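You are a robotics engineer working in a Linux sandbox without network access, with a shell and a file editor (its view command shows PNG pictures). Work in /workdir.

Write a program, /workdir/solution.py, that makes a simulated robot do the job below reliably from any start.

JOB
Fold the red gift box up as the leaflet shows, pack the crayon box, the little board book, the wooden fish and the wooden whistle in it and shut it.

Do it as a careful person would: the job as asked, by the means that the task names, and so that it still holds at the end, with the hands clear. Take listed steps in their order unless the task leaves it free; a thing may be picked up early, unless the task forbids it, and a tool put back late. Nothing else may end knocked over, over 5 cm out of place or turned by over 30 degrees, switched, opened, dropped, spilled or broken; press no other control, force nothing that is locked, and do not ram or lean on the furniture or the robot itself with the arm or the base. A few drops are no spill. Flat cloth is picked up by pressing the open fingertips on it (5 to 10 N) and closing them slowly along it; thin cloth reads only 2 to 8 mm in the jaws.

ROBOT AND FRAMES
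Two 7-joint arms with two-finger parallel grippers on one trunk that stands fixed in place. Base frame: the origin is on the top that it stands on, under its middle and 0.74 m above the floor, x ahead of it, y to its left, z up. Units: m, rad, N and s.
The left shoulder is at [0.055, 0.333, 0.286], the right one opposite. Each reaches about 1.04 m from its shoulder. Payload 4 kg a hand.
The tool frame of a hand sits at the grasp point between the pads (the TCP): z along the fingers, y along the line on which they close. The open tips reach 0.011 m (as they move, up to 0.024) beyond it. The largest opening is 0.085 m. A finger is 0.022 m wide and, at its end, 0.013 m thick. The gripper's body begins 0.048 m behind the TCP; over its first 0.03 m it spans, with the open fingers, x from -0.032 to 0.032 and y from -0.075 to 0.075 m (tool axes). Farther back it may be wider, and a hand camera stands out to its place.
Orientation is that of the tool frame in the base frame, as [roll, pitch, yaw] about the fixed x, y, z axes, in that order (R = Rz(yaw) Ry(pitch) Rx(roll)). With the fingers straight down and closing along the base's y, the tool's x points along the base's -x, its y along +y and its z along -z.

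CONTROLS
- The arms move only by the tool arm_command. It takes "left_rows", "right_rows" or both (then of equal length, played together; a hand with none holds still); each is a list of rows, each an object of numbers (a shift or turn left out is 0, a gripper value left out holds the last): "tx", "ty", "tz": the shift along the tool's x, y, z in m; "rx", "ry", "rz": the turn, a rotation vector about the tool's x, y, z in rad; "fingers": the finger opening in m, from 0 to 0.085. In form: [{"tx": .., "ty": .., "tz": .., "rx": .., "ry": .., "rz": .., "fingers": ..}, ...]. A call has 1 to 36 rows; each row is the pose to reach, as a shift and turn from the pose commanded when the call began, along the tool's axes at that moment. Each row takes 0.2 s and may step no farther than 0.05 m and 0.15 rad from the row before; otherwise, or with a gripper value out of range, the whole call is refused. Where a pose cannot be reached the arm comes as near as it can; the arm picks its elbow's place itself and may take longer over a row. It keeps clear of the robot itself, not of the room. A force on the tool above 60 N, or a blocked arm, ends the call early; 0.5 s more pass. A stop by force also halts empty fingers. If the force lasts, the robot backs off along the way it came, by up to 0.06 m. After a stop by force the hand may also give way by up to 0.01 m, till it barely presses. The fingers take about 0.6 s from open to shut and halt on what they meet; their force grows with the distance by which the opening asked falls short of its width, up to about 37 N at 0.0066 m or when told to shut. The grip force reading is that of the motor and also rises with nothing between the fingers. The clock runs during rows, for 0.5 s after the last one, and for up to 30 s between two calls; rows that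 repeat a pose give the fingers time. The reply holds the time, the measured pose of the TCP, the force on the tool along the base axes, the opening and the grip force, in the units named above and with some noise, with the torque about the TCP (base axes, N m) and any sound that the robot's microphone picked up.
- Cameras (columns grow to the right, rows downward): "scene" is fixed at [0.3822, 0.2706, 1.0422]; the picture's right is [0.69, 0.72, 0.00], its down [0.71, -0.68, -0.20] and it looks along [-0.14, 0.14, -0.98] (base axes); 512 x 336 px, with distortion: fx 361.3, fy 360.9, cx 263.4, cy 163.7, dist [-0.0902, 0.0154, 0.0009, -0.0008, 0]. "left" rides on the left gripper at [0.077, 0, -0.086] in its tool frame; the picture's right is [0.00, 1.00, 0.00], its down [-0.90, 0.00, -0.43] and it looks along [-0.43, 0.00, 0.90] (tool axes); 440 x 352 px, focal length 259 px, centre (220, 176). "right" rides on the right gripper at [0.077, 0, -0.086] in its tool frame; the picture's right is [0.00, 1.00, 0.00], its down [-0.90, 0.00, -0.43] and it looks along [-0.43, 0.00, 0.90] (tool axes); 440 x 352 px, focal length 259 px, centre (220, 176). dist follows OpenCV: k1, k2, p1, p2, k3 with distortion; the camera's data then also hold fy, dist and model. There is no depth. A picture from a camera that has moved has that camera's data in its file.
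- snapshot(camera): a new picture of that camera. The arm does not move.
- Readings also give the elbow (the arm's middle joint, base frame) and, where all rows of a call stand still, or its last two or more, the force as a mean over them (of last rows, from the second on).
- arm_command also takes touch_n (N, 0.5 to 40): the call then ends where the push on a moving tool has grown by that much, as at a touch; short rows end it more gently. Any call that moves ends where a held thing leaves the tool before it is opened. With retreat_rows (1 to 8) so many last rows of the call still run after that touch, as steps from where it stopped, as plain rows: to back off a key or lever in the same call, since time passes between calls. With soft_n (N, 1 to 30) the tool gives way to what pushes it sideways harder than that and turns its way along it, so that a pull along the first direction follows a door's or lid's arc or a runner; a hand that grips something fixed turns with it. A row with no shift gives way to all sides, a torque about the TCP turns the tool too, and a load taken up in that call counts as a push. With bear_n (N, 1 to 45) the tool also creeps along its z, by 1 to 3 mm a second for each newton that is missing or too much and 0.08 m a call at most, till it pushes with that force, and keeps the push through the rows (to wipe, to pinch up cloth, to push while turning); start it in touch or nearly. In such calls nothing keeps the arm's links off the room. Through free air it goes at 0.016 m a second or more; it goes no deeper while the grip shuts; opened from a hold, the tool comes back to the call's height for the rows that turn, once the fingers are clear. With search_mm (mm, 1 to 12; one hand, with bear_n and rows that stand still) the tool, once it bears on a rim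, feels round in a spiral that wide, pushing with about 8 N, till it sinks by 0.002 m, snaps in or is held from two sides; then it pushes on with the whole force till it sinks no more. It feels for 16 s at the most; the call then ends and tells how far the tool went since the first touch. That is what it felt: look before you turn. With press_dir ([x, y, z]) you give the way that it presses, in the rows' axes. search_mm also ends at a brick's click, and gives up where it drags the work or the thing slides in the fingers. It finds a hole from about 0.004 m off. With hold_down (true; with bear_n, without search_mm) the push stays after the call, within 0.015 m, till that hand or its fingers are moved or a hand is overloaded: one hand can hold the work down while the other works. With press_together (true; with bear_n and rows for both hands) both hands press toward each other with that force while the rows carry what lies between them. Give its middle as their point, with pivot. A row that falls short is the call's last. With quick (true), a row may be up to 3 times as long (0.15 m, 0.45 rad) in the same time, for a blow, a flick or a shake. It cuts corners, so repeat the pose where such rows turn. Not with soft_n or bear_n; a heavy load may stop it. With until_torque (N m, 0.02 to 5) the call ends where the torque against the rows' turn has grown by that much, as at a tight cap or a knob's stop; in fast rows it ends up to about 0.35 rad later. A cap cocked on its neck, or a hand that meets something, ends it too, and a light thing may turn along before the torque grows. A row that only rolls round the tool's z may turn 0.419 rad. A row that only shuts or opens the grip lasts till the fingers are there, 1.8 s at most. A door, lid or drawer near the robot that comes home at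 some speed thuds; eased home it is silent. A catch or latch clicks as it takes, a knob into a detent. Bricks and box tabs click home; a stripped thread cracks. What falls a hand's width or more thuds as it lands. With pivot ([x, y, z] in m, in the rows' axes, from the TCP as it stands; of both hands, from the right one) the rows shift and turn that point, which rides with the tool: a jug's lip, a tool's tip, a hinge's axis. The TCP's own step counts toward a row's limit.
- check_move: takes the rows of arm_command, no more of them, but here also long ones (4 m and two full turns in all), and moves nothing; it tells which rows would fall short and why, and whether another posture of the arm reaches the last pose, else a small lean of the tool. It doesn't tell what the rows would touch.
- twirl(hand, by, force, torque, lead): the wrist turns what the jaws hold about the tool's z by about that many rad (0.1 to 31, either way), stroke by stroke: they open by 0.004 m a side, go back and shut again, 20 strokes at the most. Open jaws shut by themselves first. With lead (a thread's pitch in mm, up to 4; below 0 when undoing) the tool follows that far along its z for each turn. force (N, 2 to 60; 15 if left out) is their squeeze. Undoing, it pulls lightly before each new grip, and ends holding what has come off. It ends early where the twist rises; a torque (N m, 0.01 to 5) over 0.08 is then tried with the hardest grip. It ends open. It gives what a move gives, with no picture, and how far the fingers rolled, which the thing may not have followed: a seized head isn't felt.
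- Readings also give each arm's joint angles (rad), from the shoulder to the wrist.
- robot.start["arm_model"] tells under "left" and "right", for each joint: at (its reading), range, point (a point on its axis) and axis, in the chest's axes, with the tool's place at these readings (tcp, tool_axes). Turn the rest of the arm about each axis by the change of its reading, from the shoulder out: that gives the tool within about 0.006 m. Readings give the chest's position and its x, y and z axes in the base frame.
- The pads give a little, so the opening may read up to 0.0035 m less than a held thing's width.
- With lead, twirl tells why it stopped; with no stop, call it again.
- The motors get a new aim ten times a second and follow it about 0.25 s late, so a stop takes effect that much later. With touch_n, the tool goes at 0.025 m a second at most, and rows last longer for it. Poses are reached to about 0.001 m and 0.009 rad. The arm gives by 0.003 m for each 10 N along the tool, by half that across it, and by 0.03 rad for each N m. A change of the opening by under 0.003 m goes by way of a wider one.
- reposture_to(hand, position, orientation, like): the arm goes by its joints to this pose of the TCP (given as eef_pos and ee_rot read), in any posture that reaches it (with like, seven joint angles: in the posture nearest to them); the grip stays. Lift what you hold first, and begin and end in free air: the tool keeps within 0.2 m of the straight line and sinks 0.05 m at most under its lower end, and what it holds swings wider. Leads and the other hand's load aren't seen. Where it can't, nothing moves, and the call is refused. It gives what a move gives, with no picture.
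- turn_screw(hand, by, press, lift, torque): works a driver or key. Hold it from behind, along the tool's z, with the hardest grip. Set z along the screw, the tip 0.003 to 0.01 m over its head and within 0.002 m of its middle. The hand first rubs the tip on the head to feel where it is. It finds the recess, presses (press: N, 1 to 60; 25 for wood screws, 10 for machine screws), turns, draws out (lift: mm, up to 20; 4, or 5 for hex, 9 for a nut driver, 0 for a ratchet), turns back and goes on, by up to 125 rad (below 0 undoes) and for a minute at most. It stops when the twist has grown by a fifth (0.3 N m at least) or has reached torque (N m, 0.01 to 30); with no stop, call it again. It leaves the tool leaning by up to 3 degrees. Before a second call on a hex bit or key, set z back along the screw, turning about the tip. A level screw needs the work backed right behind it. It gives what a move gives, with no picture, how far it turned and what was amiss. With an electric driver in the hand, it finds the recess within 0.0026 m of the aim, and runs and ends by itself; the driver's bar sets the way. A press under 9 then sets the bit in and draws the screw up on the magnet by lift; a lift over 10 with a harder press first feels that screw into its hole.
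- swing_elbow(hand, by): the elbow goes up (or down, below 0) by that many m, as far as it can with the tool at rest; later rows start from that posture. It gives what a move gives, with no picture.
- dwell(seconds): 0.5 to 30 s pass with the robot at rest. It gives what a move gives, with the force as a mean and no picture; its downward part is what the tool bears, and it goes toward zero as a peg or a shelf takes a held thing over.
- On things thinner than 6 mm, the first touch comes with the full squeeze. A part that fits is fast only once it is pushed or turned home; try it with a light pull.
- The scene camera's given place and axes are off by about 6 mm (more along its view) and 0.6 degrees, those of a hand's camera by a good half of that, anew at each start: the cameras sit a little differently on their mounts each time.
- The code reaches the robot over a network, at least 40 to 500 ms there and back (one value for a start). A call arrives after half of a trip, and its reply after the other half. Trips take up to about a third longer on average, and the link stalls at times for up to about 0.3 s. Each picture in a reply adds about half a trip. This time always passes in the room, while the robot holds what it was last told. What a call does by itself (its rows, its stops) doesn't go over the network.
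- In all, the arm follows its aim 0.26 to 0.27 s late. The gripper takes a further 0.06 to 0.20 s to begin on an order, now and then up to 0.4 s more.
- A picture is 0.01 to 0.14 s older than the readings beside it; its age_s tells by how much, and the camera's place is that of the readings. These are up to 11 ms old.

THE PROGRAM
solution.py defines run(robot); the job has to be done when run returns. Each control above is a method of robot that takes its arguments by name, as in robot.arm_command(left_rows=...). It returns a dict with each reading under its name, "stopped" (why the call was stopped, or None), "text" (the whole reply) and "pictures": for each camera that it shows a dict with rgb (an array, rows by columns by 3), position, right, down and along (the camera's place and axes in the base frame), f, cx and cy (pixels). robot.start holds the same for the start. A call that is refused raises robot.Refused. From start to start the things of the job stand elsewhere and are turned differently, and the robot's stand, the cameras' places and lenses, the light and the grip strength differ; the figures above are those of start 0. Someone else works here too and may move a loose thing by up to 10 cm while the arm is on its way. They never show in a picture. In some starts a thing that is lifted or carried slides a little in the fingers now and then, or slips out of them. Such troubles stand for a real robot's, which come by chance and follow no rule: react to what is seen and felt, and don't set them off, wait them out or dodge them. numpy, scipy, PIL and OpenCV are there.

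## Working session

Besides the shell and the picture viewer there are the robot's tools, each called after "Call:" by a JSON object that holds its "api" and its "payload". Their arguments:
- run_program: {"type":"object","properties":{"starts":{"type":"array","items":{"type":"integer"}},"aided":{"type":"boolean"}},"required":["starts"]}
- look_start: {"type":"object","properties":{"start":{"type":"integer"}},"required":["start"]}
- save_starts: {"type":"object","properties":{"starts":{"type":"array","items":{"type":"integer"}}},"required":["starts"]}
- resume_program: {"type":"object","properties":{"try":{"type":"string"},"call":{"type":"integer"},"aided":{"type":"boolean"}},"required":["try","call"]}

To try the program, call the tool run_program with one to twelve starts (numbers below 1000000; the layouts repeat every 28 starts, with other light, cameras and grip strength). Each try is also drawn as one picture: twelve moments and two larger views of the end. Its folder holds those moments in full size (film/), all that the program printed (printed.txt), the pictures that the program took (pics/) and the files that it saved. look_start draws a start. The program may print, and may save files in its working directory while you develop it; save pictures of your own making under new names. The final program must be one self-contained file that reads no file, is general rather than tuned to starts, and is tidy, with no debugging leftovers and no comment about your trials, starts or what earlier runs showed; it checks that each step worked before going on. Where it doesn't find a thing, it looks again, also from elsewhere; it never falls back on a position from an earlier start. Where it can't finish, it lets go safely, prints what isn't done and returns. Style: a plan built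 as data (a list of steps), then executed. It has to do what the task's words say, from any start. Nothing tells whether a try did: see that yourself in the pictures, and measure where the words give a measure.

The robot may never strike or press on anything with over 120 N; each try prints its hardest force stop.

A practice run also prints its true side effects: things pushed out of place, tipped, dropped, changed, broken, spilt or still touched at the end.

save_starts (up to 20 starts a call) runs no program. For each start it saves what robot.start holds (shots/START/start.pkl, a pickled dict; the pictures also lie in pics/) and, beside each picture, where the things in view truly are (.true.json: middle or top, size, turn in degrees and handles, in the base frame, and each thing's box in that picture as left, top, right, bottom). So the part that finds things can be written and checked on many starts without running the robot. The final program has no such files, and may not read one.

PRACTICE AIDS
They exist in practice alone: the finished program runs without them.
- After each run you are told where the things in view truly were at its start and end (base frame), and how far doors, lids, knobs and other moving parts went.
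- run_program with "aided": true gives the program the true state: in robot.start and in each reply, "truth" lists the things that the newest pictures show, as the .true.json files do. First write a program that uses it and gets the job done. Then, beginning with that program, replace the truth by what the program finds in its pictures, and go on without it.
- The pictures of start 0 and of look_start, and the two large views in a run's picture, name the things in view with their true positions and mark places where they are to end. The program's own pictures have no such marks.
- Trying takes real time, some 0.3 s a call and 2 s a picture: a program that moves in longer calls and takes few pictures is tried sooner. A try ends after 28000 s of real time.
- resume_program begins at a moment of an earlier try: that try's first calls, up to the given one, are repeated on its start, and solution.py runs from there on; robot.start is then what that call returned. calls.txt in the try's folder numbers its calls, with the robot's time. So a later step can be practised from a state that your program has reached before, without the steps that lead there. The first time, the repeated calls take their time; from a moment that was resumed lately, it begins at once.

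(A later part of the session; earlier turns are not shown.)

```bash
cd /workdir && cat parts/9a_job.py parts/9b_plan.py
```

```text
# ------------------------------------------------------------------------------------------------ the job
BOX_VIEWS = [view(0.04, lean, 0.39) for lean in (20, 8)]
TABLE_VIEWS = [view(0, lean, 0.43) for lean in (-12, 5)]
WELL_FITTED, TOY_SEEN, TOY_CLEAR = 0.75, 0.35, 0.48


def toy_points(name, place):
    return place.point(np.r_[rim(TOYS[name].outline, 0.008)[0], [0 * Z]] + TOY_HEIGHT * Z)


def partly(before, after, part):
    """The angles of some creases part of the way from what they were."""
    return {name: before.get(name, 0) * (1 - part) + angle * part for name, angle in after.items()}


class Eyes:
    """What is known of the table and the things on it, and the looking that keeps it up to date."""

    def __init__(self, body):
        self.body = body
        self.room = Room(np.array([0.01 * X] + [arm.shoulder * (1, 1, 0) for arm in body.arm.values()]))
        self.planner = Planner(body.arm, self.room)
        self.lens = {hand: np.zeros(len(LENS_DOUBT)) for hand in HANDS}
        self.place, self.angles, self.toys, self.last_seen = None, {}, {}, Place(0.3, 0, 0)
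        self.overview, self.ours = [], []

    def note(self):
        self.room.put(self.place.point(card_points(self.angles)), [toy_points(*toy) for toy in self.toys.items()])

    def make_room(self, hand, way):
        """Take the other hand out of the way of these poses."""
        idle, arm = other(hand), self.body.arm[hand]
        balls = arm.along(*arrays(way + [self.body.aim[hand]]))[1]
        if gap(balls[:-1], self.body.balls(idle)).min() < 0.05:
            self.body.travel(idle, self.planner.resting(idle, self.body.aim[idle], balls), self.room)

    def photograph(self, hand):
        posts = [post + z * Z for post in self.room.posts for z in np.arange(0.02, 0.4, 0.04)]
        fingers = np.concatenate([finger_ends(self.body.pose(hand), back) for back in (0.004, 0.014, 0.024)])
        balls = np.r_[posts, fingers, self.body.balls(other(hand)), self.body.balls(hand)[OUTER:]]
        radii = np.r_[np.full(len(posts), 0.046), np.full(len(fingers), 0.007), RADII, RADII[OUTER:]]
        return Picture(self.body.picture(hand), self.lens[hand], balls, radii)

    def photograph_at(self, target, poses, hands=HANDS, dislike=np.zeros_like):
        hand, pose = self.planner.viewpoint(target, poses, hands, dislike)
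        self.make_room(hand, [shifted(pose, ahead * pose.R @ SIGHT) for ahead in (0, 0.1, 0.2)])
        self.body.travel(hand, opened(pose, self.body.aim[hand].opening), self.room)
        return self.photograph(hand)

    def look_round(self):
        """Lift the hands where they are and turn their cameras all round."""
        for hand in HANDS:
            p, R, _ = self.body.aim[hand]
            self.body.move(hand, [Pose(vec(p[0], p[1], max(p[2], 0.34)), R, OPEN)])
        for hand in HANDS:
            start = self.body.aim[hand]
            roll = np.degrees(self.body.arm[hand].chart(start)[2])
            for goal in np.linspace(130, -130, 5) * (1 if roll > 0 else -1):
                self.body.move(hand, [start._replace(R=turn(Z, goal - roll) @ start.R)])
                self.overview.append(self.photograph(hand))

    def sweep(self, near):
        """Pictures of one part of the table after another, the nearest to a point first."""
        spots = grid((-0.1, -0.9), (0.6, 0.91), 0.3).reshape(-1, 3)
        for spot in [near] + sorted(spots[self.room.inside(spots) > -0.05], key=lambda spot: norm(spot - near)):
            try:
                yield self.photograph_at(spot, TABLE_VIEWS)
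            except Failed as trouble:
                print(f"Looking at the table: {trouble}")

    def spot_card(self, pictures):
        """Seek the card about the largest patch of red that the pictures agree on."""
        red, views = share(pictures, self.room.points, [picture.card for picture in pictures])
        patches, _ = ndimage.label((red > 0.5) & (self.room.inside(self.room.points) > -0.15))
        sizes = np.bincount(patches.ravel(), minlength=2)[1:]
        if sizes.max() < 100:
            return None
        middle = self.room.points[patches == 1 + sizes.argmax()].mean(0)
        place, _, quality = fit_card(pictures, search_card(pictures, middle, 0.12, self.angles), self.angles, {})
        return place if quality > 0.4 else None

    def seek_card(self, near):
        pictures = []
        for picture in self.sweep(near):
            pictures.append(picture)
            place = self.spot_card(pictures)
            if place:
                return place
        raise Failed("the box was not found")

    def in_box(self, points):
        return (np.abs(self.place.local(points)[..., :2]) < (0.09, 0.055)).all(-1)

    def spot_toy(self, pictures, name, near, radius, least=TOY_CLEAR):
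        """Seek a toy on the table within some distance of a point: roughly at first, then closely."""
        masks = [picture.gay for picture in pictures], [picture.coloured(TOYS[name].hues) for picture in pictures]
        for cell, turn_step in ((0.004, 15), (0.001, 3)):
            points = grid(near - radius - 0.05, near + radius + 0.05, cell)
            handicap = (self.room.inside(points) < 0.012) + 0.2 * norm(points - near) + (norm(points - near) > radius)
            place, score = search_toy(pictures, *masks, name, points, handicap + self.in_box(points), turn_step)
            near, radius = place.p, 0.012
        return place if score > least else None

    def map_others(self):
        self.ours += [toy_points(*toy) for toy in self.toys.items()]
        self.room.find_others(self.overview, np.concatenate(self.ours))
        self.note()

    def survey(self):
        """Find the table, the card, the toys and what else is there, and learn how the cameras sit."""
        self.look_round()
        self.room.outline_table(self.overview)
        self.place = self.spot_card(self.overview) or self.seek_card(0.3 * X)
        self.place = fit_card(self.overview, self.place, {}, {}, list(self.lens.values()))[0]
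        self.ours = [self.place.point(card_points({}))]
        toys = {name: self.spot_toy(self.overview, name, self.place.p, 0.75, TOY_SEEN) for name in TOYS}
        self.toys = {name: place for name, place in toys.items() if place}
        self.map_others()
        near = []
        for hand in HANDS * 2:
            sides = [np.degrees(np.arctan2(*-picture.axes[1::-1, 1])) for picture in near[-2:-1]]
            near.append(self.photograph_at(self.place.p, BOX_VIEWS + TABLE_VIEWS, [hand], lambda a: sum(cos(a - side) for side in sides)))
        self.overview += near
        self.place, _, quality = fit_card(self.overview, self.place, {}, {}, list(self.lens.values()))
        if quality < WELL_FITTED:
            raise Failed("the card does not look as expected")
        self.map_others()

    def box_pictures(self, side):
        """Two pictures of the box, from a side (an angle in its frame) and from the opposite one, if the arms allow."""
        yaw = self.place.numbers[2] + side
        first = self.photograph_at(self.place.p, BOX_VIEWS, HANDS, lambda a: 0.6 * sin(a - yaw) ** 2)
        side = np.degrees(np.arctan2(*(first.position - self.place.p)[1::-1]))
        return [first, self.photograph_at(self.place.p, BOX_VIEWS, HANDS, lambda a: 0.3 * sin(a - yaw) ** 2 + 1.5 * (1 + cos(a - side)))]

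    def look(self, guesses=({},), side=0):
        """Find the box anew. Gives the angles measured under that guess at its creases which suits the pictures best."""
        for attempt in range(3):
            pictures, fits = self.box_pictures(side), []
            for guess in guesses:
                angles = {**self.angles, **guess}
                doubts = {name: 15 if name in guess else 5 if name in angles else 1 for name in CREASES}
                fit = fit_card(pictures, self.place, angles, doubts)
                if max([fit[2]] + [found[3] for found in fits]) < WELL_FITTED:
                    refit = fit_card(pictures, search_card(pictures, self.place.p, 0.14, angles), angles, doubts)
                    fit = max(fit, refit, key=lambda found: found[2])
                fits.append((mismatch(pictures, *fit[:2]), *fit))
            _, place, angles, quality = min(fits, key=lambda found: found[0])
            rivals = [{**angles, **{name: found[2][name] for name in guess}} for found, guess in zip(fits, guesses)]
            angles = min(rivals, key=lambda rival: mismatch(pictures, place, rival) + 150 * (rival is not rivals[0]))
            moved, self.place = norm(place.p - self.place.p), place if quality > 0.4 else self.seek_card(self.place.p)
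            self.note()
            if quality > WELL_FITTED and moved < 0.06:
                return angles
        raise Failed("the box does not look as expected")

    def check_box(self, hand):
        """A picture from where a hand is has to agree with the box's place."""
        place, _, quality = fit_card([self.photograph(hand)], self.place, self.angles, dict.fromkeys(self.angles, 5), (), 0.002)
        if quality < 0.5 or norm(place.p - self.place.p) > 0.008 or abs(wrap(place.numbers[2] - self.place.numbers[2])) > 2.5:
            raise Failed("the box is not where it was")

    def obstacles(self, name):
        """The points of the box and of the toys on the table but one."""
        return cKDTree(np.concatenate([self.place.point(card_points(self.angles))]
                                      + [toy_points(*toy) for toy in self.toys.items() if toy[0] != name]))

    def forget(self, name):
        self.last_seen = self.toys.pop(name, self.last_seen)
        self.note()

    def find_toy(self, name):
        """Look for a toy where it was last seen, then all over the table."""
        self.forget(name)
        for picture in self.sweep(self.last_seen.p):
            place = self.spot_toy([picture], name, picture.position * (1, 1, 0), 0.4)
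            if place:
                self.toys[name] = place
                return self.map_others()
        raise Failed(f"the {name} was not found")

    def toy_from(self, hand, name):
        """Find a toy anew, from where a hand is if it can be seen from there. Gives whether it could."""
        place = self.spot_toy([self.photograph(hand)], name, self.toys[name].p, 0.03)
        if place is None:
            self.find_toy(name)
            return False
        self.toys[name] = place
        self.note()
        return True

    def toy_in_box(self, name):
        """A toy's place in the box's frame, or None if it is not seen there. Glare may take its colour away."""
        self.look()
        box = self.place
        points = grid(box.p - 0.13, box.p + 0.13, 0.001, THICK)
        handicap = ~self.in_box(points) + 3 * norm(box.local(points)[..., :2] - SLOTS[name][:2])
        for side in (-90, -20, -160):
            picture = self.photograph_at(box.p, TABLE_VIEWS, HANDS, lambda a: 0.3 * (1 - cos(a - box.numbers[2] - side)))
            colour = picture.coloured(TOYS[name].hues) | (picture.saturation < 0.3)
            place, score = search_toy([picture], [~picture.red], [colour], name, points, handicap, 3)
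            if score > TOY_CLEAR:
                return Place(*box.local(place.p)[:2], place.numbers[2] - box.numbers[2])
        return None


class Job:
    """The steps of the job. Each looks whether it has worked, and raises Failed if not."""

    def __init__(self, robot):
        self.body = Body(robot)
        self.eyes = Eyes(self.body)
        self.room, self.planner = self.eyes.room, self.eyes.planner
        self.holder, self.unfolded = None, {}

    def survey(self, step, again):
        self.eyes.survey()

    def approach(self, hand, way, carrying=False):
        self.eyes.make_room(hand, way)
        self.body.travel(hand, way[0], self.room, carrying)

    def nip(self, hand):
        if not 0.001 < self.body.grip(hand, 0.0) < 0.007:
            raise Failed("the card is not between the fingers")

    def lower(self, hand, pose):
        if self.body.feel(hand, pose):
            raise Failed("the fingers met something on their way down")

    def take_hold(self, hand, hold):
        above, pose = self.eyes.place.way(hold.way)
        self.holder = hand
        self.body.travel(hand, above, self.room)
        if hold.verb == "stop":
            return self.body.move(hand, [pose], 0.01)
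        self.eyes.check_box(hand)
        if hold.verb == "press":
            return self.body.press(hand, pose, hold.amount)
        self.body.move(hand, [drawn_back(pose, 0.05)])
        self.lower(hand, pose)
        self.nip(hand)
        if hold.amount:
            self.body.move(hand, [opened(raised(pose, -hold.amount), 0.0)])

    def leave_hold(self, hand, hold):
        above, pose = self.eyes.place.way(hold.way)
        if hold.verb == "pinch":
            self.body.move(hand, [opened(pose, 0.0)])
            self.body.grip(hand, pose.opening)
        self.body.move(hand, [above])

    def slide(self, hand, hold, places):
        """Take the box by its front wall and slide it through some places."""
        way = [place.pose(opened(raised(hold.way[1], 0.0003), 0.0)) for place in places]
        self.eyes.make_room(hand, self.eyes.place.way(hold.way) + way)
        self.take_hold(hand, hold)
        try:
            self.body.move(hand, way, 0.02, carrying=True)
        finally:
            self.eyes.place = places[int(np.argmin([self.body.miss(hand, pose) for pose in way]))]
            self.eyes.note()
        self.leave_hold(hand, hold)

    def drag(self, hand, hold, places):
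        """Press on the flat card and draw it toward some places. It follows by two thirds of the fingers' travel."""
        by = 1.5 * (places[:4][-1].p - self.eyes.place.p)
        way = [shifted(pose, -by / 6) for pose in self.eyes.place.way(hold.way)]
        self.approach(hand, way + [shifted(way[1], by)])
        self.body.drag(hand, way[1], by, 0.004)
        self.eyes.place = places[:4][-1]

    def bring_box(self, states, rate):
        """Bring the box to where a step suits the arms. Gives the way of doing the step there."""
        hoped = 0.0
        for attempt in range(10):
            here = self.eyes.place.numbers[None]
            cost, choices = rate(here)
            if cost[0] + self.planner.lying(here, states)[0] < hoped + 0.2:
                return choices[0]
            hoped, legs = self.planner.destination(self.eyes.place, self.eyes.angles, states, rate)
            if not legs:
                return choices[0]
            if legs[0][1].verb == "press":
                self.drag(*legs[0])
            else:
                for leg in legs:
                    self.slide(*leg)
            self.eyes.look()
        raise Failed("the box could not be brought to a place that suits the arms")

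    def dip(self, hand, way):
        """Reach down past the table's edge and go on along a way."""
        touch = self.body.feel(hand, way[0])
        if touch:
            self.room.widen(finger_ends(touch).mean(0))
            raise Failed("the fingers met something at the table's edge")
        self.body.move(hand, way[1:], 0.01)

    def make(self, move, folding):
        """One move of a stroke."""
        body, hand, place = self.body, folding.worker, self.eyes.place
        way = place.way(move.way)
        if move.verb == "go":
            body.move(hand, way, move.amount)
        if move.verb == "stay":
            body.wait(move.amount)
        if move.verb == "nip":
            self.nip(hand)
        if move.verb == "lower":
            self.lower(hand, way[0])
        if move.verb == "dip":
            self.dip(hand, way)
        if move.verb == "click":
            for pose in way:
                if not body.clicked:
                    body.move(hand, [pose], move.amount)
        if move.verb == "drag":
            body.drag(hand, way[0], place.R @ move.amount, 0.002)
        if move.verb == "hold":
            self.take_hold(other(hand), folding.hold)

    def perform(self, folding, resting):
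        worker, holder, place = folding.worker, other(folding.worker), self.eyes.place
        held_late = any(move is HOLD for move in folding.strokes[0])
        if not held_late:
            self.eyes.make_room(holder, place.way(folding.hold.way))
            self.take_hold(holder, folding.hold)
        for stroke in folding.strokes:
            way = place.way(poses_of(stroke))
            if held_late:
                self.eyes.make_room(worker, way)
            self.body.travel(worker, way[0], self.room)
            for move in stroke:
                self.make(move, folding)
        self.eyes.angles.update(resting)
        self.eyes.note()
        self.eyes.make_room(holder, place.way(folding.hold.way))
        self.leave_hold(holder, folding.hold)

    def folded_right(self, step, before, after):
        """Look whether the creases of a fold rest where they should."""
        guesses = [partly(before, after, part) for part in (1, 0.5, 0)]
        guesses += [{**after, name: before.get(name, 0)} for name in step.furthest if len(step.furthest) > 1]
        angles = self.eyes.look(guesses, step.seen_from)
        done = all(abs(angles[name] - angle) < step.tolerance for name, angle in step.resting.items())
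        self.eyes.angles.update(after if done else {name: angles[name] for name in after})
        self.eyes.note()
        return done and (self.body.clicked or not step.clicks)

    def fold(self, step, again):
        if not again:
            self.unfolded, self.body.clicked = dict(self.eyes.angles), False
        before, after = self.unfolded, {**step.resting, **step.besides}
        if again and self.folded_right(step, before, after):
            return
        states = [{**before, **partly(before, step.furthest, part)} for part in (0, 0.1, 0.3, 0.6, 1)]
        self.perform(self.bring_box(states, lambda places: self.planner.folding(places, step.methods)), after)
        if not self.folded_right(step, before, after):
            raise Failed("the card did not " + ("lock" if step.clicks else "stay folded"))

    def takings(self, name):
        return self.planner.taking(self.eyes.toys[name].numbers[None], name, self.eyes.obstacles(name))

    def free_toy(self, name):
        """While a toy lies where no hand takes it up well, draw it away by its top."""
        for attempt in range(8):
            awkward = min(cost[0] for cost in self.takings(name).values())
            if awkward < 0.5:
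                return
            cost, hand, way, by = self.planner.drawing(self.eyes.toys[name], name, self.eyes.obstacles(name))
            if awkward < min(NEVER, cost / 2):
                return
            if cost > NEVER / 2:
                break
            self.approach(hand, way + [shifted(way[1], by)])
            planned = self.eyes.toys[name]
            if self.eyes.toy_from(hand, name) and norm(self.eyes.toys[name].p - planned.p) < 0.02:
                self.body.drag(hand, shifted(way[1], self.eyes.toys[name].p - planned.p), by, 0.0015)
                self.eyes.toys[name] = Place(*self.eyes.toys[name].numbers + by)
                self.eyes.find_toy(name)
        raise Failed(f"the {name} lies out of the hands' reach")

    def aim_at_toy(self, name):
        """Bring a hand over a toy, till its picture agrees with the aim. Gives the way of packing it."""
        hand = None
        for attempt in range(5):
            cost, choices = self.planner.packing(self.eyes.place.numbers[None], self.takings(name))
            if cost[0] > NEVER:
                break
            way = self.eyes.toys[name].way(grasp_way(choices[0].grasp))
            if hand == choices[0].hand and self.body.miss(hand, way[0]) < 0.025:
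                return choices[0]
            self.approach(choices[0].hand, way)
            hand = choices[0].hand if self.eyes.toy_from(choices[0].hand, name) else None
        raise Failed(f"the {name} is not where it can be taken up")

    def holds(self, hand, name):
        return -0.008 < self.body.opening(hand) - TOYS[name].width < 0.005

    def put_down(self, hand, name, way, in_box):
        """Carry a toy to the top of a way, feel down it, let go and come back up."""
        above, pose = (opened(pose, 0.0) for pose in way)
        self.approach(hand, [above, pose], carrying=True)
        if in_box:
            self.eyes.check_box(hand)
        if not self.holds(hand, name):
            raise Failed(f"the {name} slipped out of the fingers")
        touch = self.body.feel(hand, raised(pose, -0.002))
        if touch and touch.p[2] > pose.p[2] + 0.03 and self.holds(hand, name):
            self.body.move(hand, [above], carrying=True)
            raise Failed(f"the {name} met something on its way down")
        self.body.grip(hand, TOYS[name].width + 0.006)
        self.body.move(hand, [opened(above, TOYS[name].width + 0.006)], 0.015)

    def settle_toy(self, name):
        """Whether a toy is in the box. If it lies in the way of the lid's flaps, draw it inward."""
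        for attempt in range(3):
            toy = self.eyes.toy_in_box(name)
            if toy is None:
                return False
            corners = toy.point(TOYS[name].outline)[:, :2]
            low, high = TOY_BOUNDS[0] - corners.min(0), TOY_BOUNDS[1] - corners.max(0)
            if (low <= 0).all() and (high >= 0).all():
                return True
            by = np.r_[np.clip(0, np.minimum(low + 0.004, (low + high) / 2), np.maximum(high - 0.004, (low + high) / 2)), 0]
            method = draw_in_box(toy.p, by + 0.002 * unit(by))
            self.perform(self.bring_box([self.eyes.angles], lambda places: self.planner.folding(places, [method])), {})
        raise Failed(f"the {name} lies in the way of the lid's flaps")

    def pack(self, step, again):
        name = step.toy
        if again and self.settle_toy(name):
            return
        if again or name not in self.eyes.toys:
            self.eyes.find_toy(name)
        self.free_toy(name)
        takings = self.takings(name)
        self.bring_box([self.eyes.angles], lambda places: self.planner.packing(places, takings))
        hand, grasp, way = self.aim_at_toy(name)
        above, pose = self.eyes.toys[name].way(grasp_way(grasp))
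        self.body.move(hand, [above, drawn_back(pose, 0.03)])
        self.lower(hand, pose)
        self.body.grip(hand, 0.0)
        if not self.holds(hand, name):
            raise Failed(f"the {name} is not between the fingers")
        self.eyes.forget(name)
        try:
            self.body.move(hand, [opened(above, 0.0)], 0.02, carrying=True)
            self.put_down(hand, name, self.eyes.place.way(way), True)
        except Failed:
            if self.holds(hand, name):
                self.put_down(hand, name, [above, pose], False)
            raise
        if not self.settle_toy(name):
            raise Failed(f"the {name} is not seen in the box")

    def let_go(self):
        """Open the fingers a little and draw each hand back out of the work, the holding one last."""
        for hand in sorted(HANDS, key=lambda hand: hand == self.holder):
            pose = self.body.pose(hand)
            try:
                if pose.p[2] < 0.24:
                    self.body.grip(hand, min(pose.opening + 0.02, OPEN))
                    self.body.move(hand, [drawn_back(self.body.aim[hand], 0.1)], 0.015)
            except Failed as trouble:
                print(f"Letting go: {trouble}")


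# ------------------------------------------------------------------------------------------------ the plan
Step = namedtuple("Step", "name action toy methods furthest resting besides tolerance seen_from clicks", defaults=[None] * 8)
SIDE_NAMES = {1: "right", -1: "left"}
ATTEMPTS = 4


def fold(name, methods, furthest, resting, besides=(), tolerance=20, seen_from=0, clicks=False):
    """A fold: the ways of doing it, how far its creases are bent, the angles at which they and others then rest."""
    return Step(name, Job.fold, None, methods, furthest, resting, dict(besides), tolerance, seen_from, clicks)


def both(crease, angle):
    return {(crease, side): angle for side in SIDES}


PLAN = [
    Step("find the things", Job.survey),
    fold("raise the front wall", [front_wall(u) for u in (0.035, -0.035, 0.07, -0.07)], {"front": 150}, {"front": 86}, both("front ear", -10)),
    fold("raise the back wall", [back_wall(side) for side in SIDES], {"back": 150}, {"back": 84}, both("back ear", -16)),
    *[fold(f"fold the {SIDE_NAMES[side]} ears in", [ears(side)], {("front ear", side): 90, ("back ear", side): 90},
           {("front ear", side): 89, ("back ear", side): 89}, tolerance=30, seen_from=90) for side in SIDES],
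    *[fold(f"roll the {SIDE_NAMES[side]} wall over its ears and lock it", [side_wall(side)], {("outer", side): 90},
           {("outer", side): 90, ("top", side): 82, ("inner", side): 98}, {"front": 90, "back": 88}, clicks=True) for side in SIDES],
    *[Step(f"pack the {name}", Job.pack, name) for name in TOYS],
    *[fold(f"fold the lid's {SIDE_NAMES[side]} wing", [wing(side)], {("wing", side): 90}, {("wing", side): 98}) for side in SIDES],
    fold("fold the tuck flap", [tuck_flap(side) for side in SIDES], {"tuck": 110}, {"tuck": 68}),
    fold("shut the lid", [lid()], {"lid": 90}, {"lid": 91, "tuck": 89}, tolerance=8),
]


def carry_out(job, step):
    for attempt in range(ATTEMPTS):
        try:
            step.action(job, step, attempt > 0)
            return True
        except Failed as trouble:
            print(f"Could not {step.name}: {trouble}")
            job.let_go()
    return False


def run(robot):
    job = Job(robot)
    for number, step in enumerate(PLAN):
        if not carry_out(job, step):
            print("Not done: " + "; ".join(step.name for step in PLAN[number:]))
            return
    print("The box is folded, packed and shut.")
```

```bash
cd /workdir && cat parts/7_strokes.py
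```

```text
# ------------------------------------------------------------------------------------------------ strokes
# A stroke is a list of moves of the working hand, in the box's frame. Creases spring back, so each is bent well past
# its place and held there. A way of doing a fold offers several holds for the other hand and several variants of
# each stroke; which of them suit the arms depends on where the box lies.
Move = namedtuple("Move", "verb way amount")
Method = namedtuple("Method", "holds strokes")
NIP = Move("nip", [], None)
HOLD = Move("hold", [], None)
LID_HINGE, LID_LENGTH = vec(0, 0.062, 0.0605), 0.114


def go(way, step=0.045):
    return Move("go", way, step)


def stay(seconds):
    return Move("stay", [], seconds)


def poses_of(stroke):
    return [pose for move in stroke for pose in move.way]


def blend(x, xs, *tables):
    return [np.interp(x, xs, table) for table in tables]


def pinch_hold(u, camera, lean=0, down=0.0, height=0.034):
    """The front wall in the jaws. Unless told otherwise, the fingertips stay above the packed toys."""
    pose = opened(tips(vec(u, -0.059, height), tool(camera * X, np.sign(u) * X, lean)), 0.034)
    return Move("pinch", [drawn_back(pose, 0.11), pose], down)


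def pinch_holds(side, spots, **more):
    return [pinch_hold(-side * u, camera, lean, **more) for camera in SIDES for u, lean in spots]


def press_hold(point, camera_side, toward, lean, newtons):
    """The open fingertips pressed on flat card."""
    pose = tips(point + (THICK + 0.011 * sin(lean)) * Z, tool(camera_side, toward, lean), 0.06)
    return Move("press", [raised(pose, 0.12), pose], newtons)


def beside(crease, out, camera, far, high, lean=0.0):
    """The shut fingertips' inner edge so far out from a crease and so high."""
    return tips(crease + far * out + high * Z, tool(camera * out, out, lean), edge=-camera)


def behind(hinge, out, fold, radius, angle, R, half_width=0.00625):
    """The shut fingertips on the back of a panel that has turned by an angle from one direction toward another."""
    push = fold * cos(angle) - out * sin(angle)
    standoff = 0.0015 + abs(0.011 * R[:, 0] @ push) + abs(half_width * R[:, 1] @ push)
    return tips(hinge + radius * (out * cos(angle) + fold * sin(angle)) - standoff * push, R)


def liftings(crease, out, camera, length, preload):
    """Two ways to raise a flat flap to 60 degrees: from underneath where it overhangs the table, or by pressing on its edge."""
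    def at(far, high, lean=30):
        return beside(crease, out, camera, far, high, lean)

    under, pressed, clear = length - 0.012, length - preload, length + 0.012
    return [[go([at(clear, 0.11), at(clear, 0.02)]), Move("dip", [at(clear, -0.026), at(under, -0.024)], None),
             go([at(under * cos(a), under * sin(a)) for a in range(0, 61, 10)], 0.02)],
            [go([at(clear, 0.09, 0), at(clear, 0.03, 0)]), Move("lower", [at(clear, 0.0015, 0)], None),
             go([at(clear, -0.0005, 0), at(pressed, -0.0005, 0)], 0.004),
             go([at((pressed - a * 4e-5) * cos(a), pressed * sin(a), np.interp(a, [0, 40, 70], [0, 8, 30])) for a in range(5, 61, 5)], 0.02)]]


def bent_over(crease, out, radius, angle, lean, camera=1):
    return beside(crease, out, camera, radius * cos(angle) + 0.0015 * sin(angle), radius * sin(angle) + 0.0015 * (1 - cos(angle)), lean)


def front_wall(u):
    """Lift the edge by pressing on it till it stays off the table, do so again from lower down, and push the wall far over."""
    crease = vec(u, -0.059, 0)

    def stroke(camera, lean):
        def way(*spots):
            return [beside(crease, -Y, camera, *spot) for spot in spots]

        def lift(*angles):
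            return way((0.068, -0.001), *[(0.0475 * cos(a), 0.061 * sin(a) - 0.001) for a in angles])

        over = [bent_over(crease, -Y, 0.047, a, np.interp(a, [90, 150], [8, lean]), camera) for a in range(90, 151, 10)]
        return [go(way((0.068, 0.09), (0.068, 0.03))), Move("lower", way((0.068, 0.0015)), None),
                go(lift(0, 5, 10, 20, 27) + way((0.064, 0.026), (0.068, 0.015)), 0.004),
                go(lift(0, 5, 10, 20, 35) + way((0.03, 0.038), (0.015, 0.043), (0.0015, 0.047, 8)), 0.004),
                go(over[1:]), stay(25), go(over[::-1] + way((0.02, 0.05), (0.02, 0.11)))]

    holds = [press_hold(vec(u, 0.035 + 0.035 * abs(cos(a)), 0), camera * heading(a), heading(a), lean, 38)
             for a in range(0, 181, 30) for camera in SIDES for lean in (0, 15, 30)]
    return Method(holds, [[stroke(1, 20), stroke(1, 32), stroke(-1, 32)]])


def back_wall(side):
    """Lift the lid by the edge of its tuck flap, slide down its back and push the wall far over."""
    crease, middle = vec(side * 0.05, 0.059, 0), vec(0, 0.059, 0)
    lift = [beside(crease, Y, 1, 0.2 * cos(a), 0.2 * sin(a), np.interp(a, [70, 120], [32, 10])) for a in range(70, 121, 10)]
    over = [bent_over(middle, Y, r, a, 10) for r, a in ((0.1, 116), (0.048, 116), (0.048, 126), (0.048, 140), (0.048, 154))]
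    away = [beside(middle, Y, 1, far, high, 25) for far, high in ((0.03, 0.05), (0.08, 0.08), (0.1, 0.15))]
    strokes = [[*lifting, go(lift + over), stay(30), go(over[:0:-1] + away)] for lifting in liftings(crease, Y, 1, 0.2263, 0.0035)]
    return Method([press_hold(vec(side * 0.185, 0, 0), camera * X, side * X, 15, 30) for camera in SIDES], [strokes])


def ears(side):
    """Push the back ear and the front ear of one side round toward each other."""
    def sideways(angle):
        return heading(angle) * vec(side, 1, 1)

    def back(a):
        camera, lean, toward = blend(a, [-25, 0, 30, 60, 90, 120, 155], [-25, -30, -40, -60, -80, -90, -90],
                                     [40, 35, 30, 24, 19, 19, 22], [-25, -35, -55, -80, -90, -90, -90])
        R = tool(sideways(camera), sideways(toward), lean)
        return behind(vec(side * 0.095, 0.059, 0.03), side * X, -Y, np.interp(a, [0, 60], [0.049, 0.04]), a, R)

    def front(a):
        return behind(vec(side * 0.095, -0.059, 0.042), side * X, Y, 0.036, a, tool(-Y), 0.014)

    def stroke(way):
        start, end = shifted(way[0], vec(side * 0.03, 0, 0.01)), shifted(way[7], vec(side * 0.03, 0, 0.02))
        return [go([raised(start, 0.05), start] + way), stay(10), go(way[:6:-1] + [end, raised(end, 0.04)])]

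    return Method(pinch_holds(side, [(0.06, 0), (0.06, 10)], height=0.024),
                  [[stroke([back(a) for a in np.linspace(-38, 155, 13)])], [stroke([front(a) for a in np.linspace(-35, 155, 13)])]])


def side_wall(side):
    """Lift the side flap, push its inner wall over the ears, roll it down in the jaws, and slide or press its tabs home."""
    crease, out = vec(side * 0.0982, 0, 0), side * X

    def jaws(*spans):
        return [tips(vec(side * (inner + outer) / 2, -0.015, z), tool(-Y), outer - inner) for inner, outer, z in spans]

    def stroke(camera, lifting):
        way = [beside(crease, out, camera, 0.102 * cos(a), 0.102 * sin(a), 30) for a in (70, 80)]
        way += [behind(vec(side * 0.095, 0, 0.06), out, Z, 0.042, a, tool(camera * out, out, np.interp(a, [90, 150], [22, 0])))
                for a in range(95, 171, 15)]
        return [*lifting, go(way, 0.02),
                go(jaws(*[(0.06, outer, 0.076) for outer in (0.06, 0.077, 0.094, 0.111, 0.128)], (0.06, 0.128, 0.056)), 0.008),
                go(jaws((0.06, 0.114, 0.055), (0.06, 0.1005, 0.054), (0.058, 0.1005, 0.046), (0.06, 0.1005, 0.034), (0.064, 0.1005, 0.022), (0.07, 0.1005, 0.014),
                        (0.077, 0.1, 0.012), (0.084, 0.1, 0.012)), 0.004),
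                go(jaws((0.0945, 0.0955, 0.012))), stay(3), go(jaws((0.0915, 0.0985, 0.012))),
                Move("click", jaws((0.0915, 0.0985, 0.002), (0.087, 0.103, 0.012), (0.0945, 0.0955, 0.016), (0.0945, 0.0955, 0.002)), 0.003),
                go(jaws((0.08, 0.11, 0.012))), go(jaws((0.08, 0.11, 0.085))),
                Move("click", jaws(*[(0.09, 0.09, z) for z in (0.085, 0.066, 0.06, 0.057, 0.054)]), 0.003), go(jaws((0.08, 0.11, 0.1)))]

    def righting(camera):
        way = [tips(vec(side * 0.125, v, z), tool(camera * out, out, 8)) for v, z in ((0.14, 0.24), (0.14, 0.135), (0.1, 0.135), (0.062, 0.135))]
        return [go(way[:3]), go(way[3:], 0.008), stay(1), go([way[2]], 0.004), go([shifted(way[2], 0.06 * out)])]

    rolls = [stroke(camera, lifting) for camera in SIDES for lifting in liftings(crease, out, camera, 0.1231, 0.0045)]
    return Method(pinch_holds(side, [(0.06, 0), (0.06, 10)], down=0.002, height=0.024), [[righting(camera) for camera in SIDES], rolls])


def twisting(way, keep):
    """Nip a flap from above, turn it along a way and let go part of the way back."""
    start, end = opened(way[0], 0.04), opened(way[keep], 0.04)
    return [go([drawn_back(start, 0.06), start]), NIP, go(way), go(way[:keep - 1:-1]), go([end]), go([drawn_back(end, 0.05)])]


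def wing(side):
    """Break the wing's crease by a twist, then squeeze the wing flat on the lid with the jaws from the side."""
    def twist(pitch):
        hinge, turns = vec(side * 0.087, 0.06, 0.136), turn(Z, -side * np.linspace(0, 100, 11))
        return [tips(hinge + T @ vec(side * 0.031, 0, 0), T @ tool(side * X, side * X, pitch)) for T in turns]

    def jaws(*spots):
        R = tool(-side * X, side * X, 45)
        return [tips(vec(side * (0.087 + out), 0.062 + front + opening / 2, z), R, opening, 1) for out, front, z, opening in spots]

    inward = jaws((0.07, -0.018, 0.15, 0.045), (0.05, -0.018, 0.112, 0.045), (0.028, -0.024, 0.112, 0.045), (0.012, -0.033, 0.112, 0.045),
                  (-0.006, -0.034, 0.112, 0.045), (-0.018, -0.027, 0.112, 0.033), (-0.024, -0.016, 0.112, 0.019),
                  (-0.024, -0.0075, 0.112, 0.009))
    outward = jaws((-0.02, -0.062, 0.112, 0.075), (0.05, -0.062, 0.16, 0.075))
    squeezes = [[go(flip(inward), 0.008), stay(8), go(flip(outward))] for flip in (list, spun)]
    return Method(pinch_holds(side, [(0.025, 10), (0.025, 20), (0.04, 10)], down=0.0015),
                  [[twisting(twist(15), 7), twisting(spun(twist(30)), 7)], squeezes])


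def on_lid(u, lid, radius):
    """A point on the outer face of the lid when it has swung forward by an angle."""
    return vec(u, np.interp(lid, [0, 30], [0.063, 0.0585]), LID_HINGE[2]) + turn(X, lid) @ vec(0, 0.0015, radius)


def on_tuck(u, lid, tuck, depth):
    return on_lid(u, lid, LID_LENGTH) - turn(X, lid) @ vec(0, 0.0015, 0) + turn(X, lid + tuck) @ vec(0, 0.0015, depth)


def spanning(camera, rear, front, opening):
    """Open jaws with one fingertip at each point."""
    lean = np.degrees(np.arctan2(rear[2] - front[2], rear[1] - front[1]))
    return tips((rear + front) / 2, tool(camera * X, -Y, lean), opening)


def astride(u, camera, lid, tuck, depth, opening):
    """Open jaws over the ridge between the lid and its tuck flap: one fingertip on each."""
    front, foot, up = on_tuck(u, lid, tuck, depth), on_lid(u, lid, 0), turn(X, lid) @ Z
    radius = (front - foot) @ up
    radius -= np.sqrt(max(opening ** 2 - norm(front - foot - radius * up) ** 2, 0))
    return spanning(camera, foot + radius * up, front, opening)


def pushing_tuck(u, camera, angles):
    return [tips(on_tuck(u, -6, tuck, 0.034) + 0.018 * Y, tool(camera * X), 0.036) for tuck in angles]


def tuck_flap(side):
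    """Break the tuck flap's crease by a twist, then bend it down between the open fingertips."""
    def twist(camera, lean):
        turns = [(turn(X, 2 - 13 * t), turn(X, 2 + 65 * t)) for t in np.linspace(0, 1, 9)]
        return [tips(LID_HINGE + side * 0.035 * X + LID_LENGTH * lid @ Z + 0.018 * tuck @ Z, tuck @ tool(camera * X, X, side * lean))
                for lid, tuck in turns]

    def bend(camera):
        way = pushing_tuck(side * 0.03, camera, (20, 40, 60, 80, 95))
        deep = [astride(side * 0.03, camera, -4, tuck, depth, 0.036) for tuck, depth in ((112, 0.0345), (120, 0.0335))]
        return [go([raised(way[0], 0.04)] + way + deep, 0.008), stay(5), go([way[3], way[2], raised(way[2], 0.05)], 0.01)]

    return Method(pinch_holds(side, [(0.06, 0), (0.06, 10)], down=0.0015),
                  [[twisting(twist(camera, lean), 5) for camera in SIDES for lean in (0, 25)], [bend(camera) for camera in SIDES]])


def lid():
    """Swing the lid down with its tuck flap kept bent, so that it enters the box, while the other hand backs the box."""
    def stroke(camera):
        take = pushing_tuck(0, camera, (60, 80, 95))
        take += [astride(0, camera, angle, 112, 0.0345, 0.036) for angle in (-4, 0, 12, 24)]
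        swing = [astride(0, camera, *spot) for spot in ((30, 112, 0.036, 0.042), (42, 113, 0.035, 0.05), (52, 114, 0.034, 0.05),
                                                        (60, 114, 0.033, 0.05), (66, 113, 0.032, 0.05), (72, 110, 0.03, 0.05))]
        shut = [spanning(camera, on_lid(0, angle, 0.064), on_lid(0, angle, 0.064) - opening * turn(X, dip) @ Y, opening)
                for angle, opening, dip in ((73, 0.062, 5), (74, 0.075, 0), (80, 0.075, 0), (85, 0.075, 0), (90, 0.075, 0), (93, 0.075, 0))]
        return [go([raised(take[0], 0.04)] + take, 0.008), HOLD, go(swing, 0.008), go(shut[:1], 0.008), go(shut[1:2], 0.008),
                go(shut[2:], 0.005), stay(10), go([raised(shut[-1], 0.01)], 0.005), go([raised(shut[-1])])]

    stop = tips(vec(0, 0.061, 0.045), tool(Y, Y, 40), 0.06, -1)
    return Method([Move("stop", [shifted(stop, vec(0, 0.06, 0.02)), stop], None)], [[stroke(camera) for camera in SIDES]])


Slot = namedtuple("Slot", "u v yaws lean")
SLOTS = {"crayon box": Slot(-0.052, 0.006, [-90], 15), "board book": Slot(0.005, 0.02, [-90], 15),
         "wooden fish": Slot(0.057, 0.019, [-90], 15), "wooden whistle": Slot(0.027, -0.03, [0, 180], 0)}
TOY_BOUNDS = vec(-0.081, -0.048), vec(0.081, 0.056)  # within these the toys leave room for the wings and the tuck flap
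Grasp = namedtuple("Grasp", "name turn")


def grasps(name):
    square = np.ptp(TOYS[name].outline[:, 0]) < TOYS[name].width + 0.005
    return [Grasp(name, angle) for angle in range(0, 360, 90 if square else 180)]


def grasp_way(grasp):
    """From above to the grip on a toy, in the toy's frame."""
    width, R = TOYS[grasp.name].width, turn(Z, grasp.turn) @ tool(X, X, SLOTS[grasp.name].lean)
    pose = opened(tips(0.01 * Z, R, width), min(width + 0.024, OPEN))
    return [drawn_back(pose, 0.1), pose]


def slot_ways(grasp):
    """The ways from above the box to a toy just over its floor, where the knuckles still clear the walls."""
    slot, outline, ways = SLOTS[grasp.name], TOYS[grasp.name].outline, []
    for yaw in slot.yaws:
        middle = turn(Z, yaw - grasp.turn) @ (outline.min(0) + outline.max(0)) / 2
        pose = raised(Place(slot.u - middle[0], slot.v - middle[1], yaw - grasp.turn).pose(grasp_way(grasp)[1]), THICK + 0.006)
        ways.append([raised(pose, 0.085), pose])
    return ways


def on_toy(toward, camera, lean):
    """From above to the shut fingertips on a toy's top."""
    pose = tips(TOY_HEIGHT * Z, tool(camera * toward, toward, lean), edge=camera)
    return [drawn_back(pose, 0.08), pose]


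def draw_in_box(point, by):
    """Draw a toy in the box along by its top, while the other hand presses on a side wall."""
    pose = shifted(on_toy(-Y, 1, 15)[1], point + THICK * Z)
    holds = [press_hold(vec(side * 0.085, -0.02, 0.059), camera * X, side * X, 25, 15) for side in SIDES for camera in SIDES]
    return Method(holds, [[[go([raised(pose, 0.09), raised(pose, 0.025)]), Move("drag", [pose], by)]]])
```

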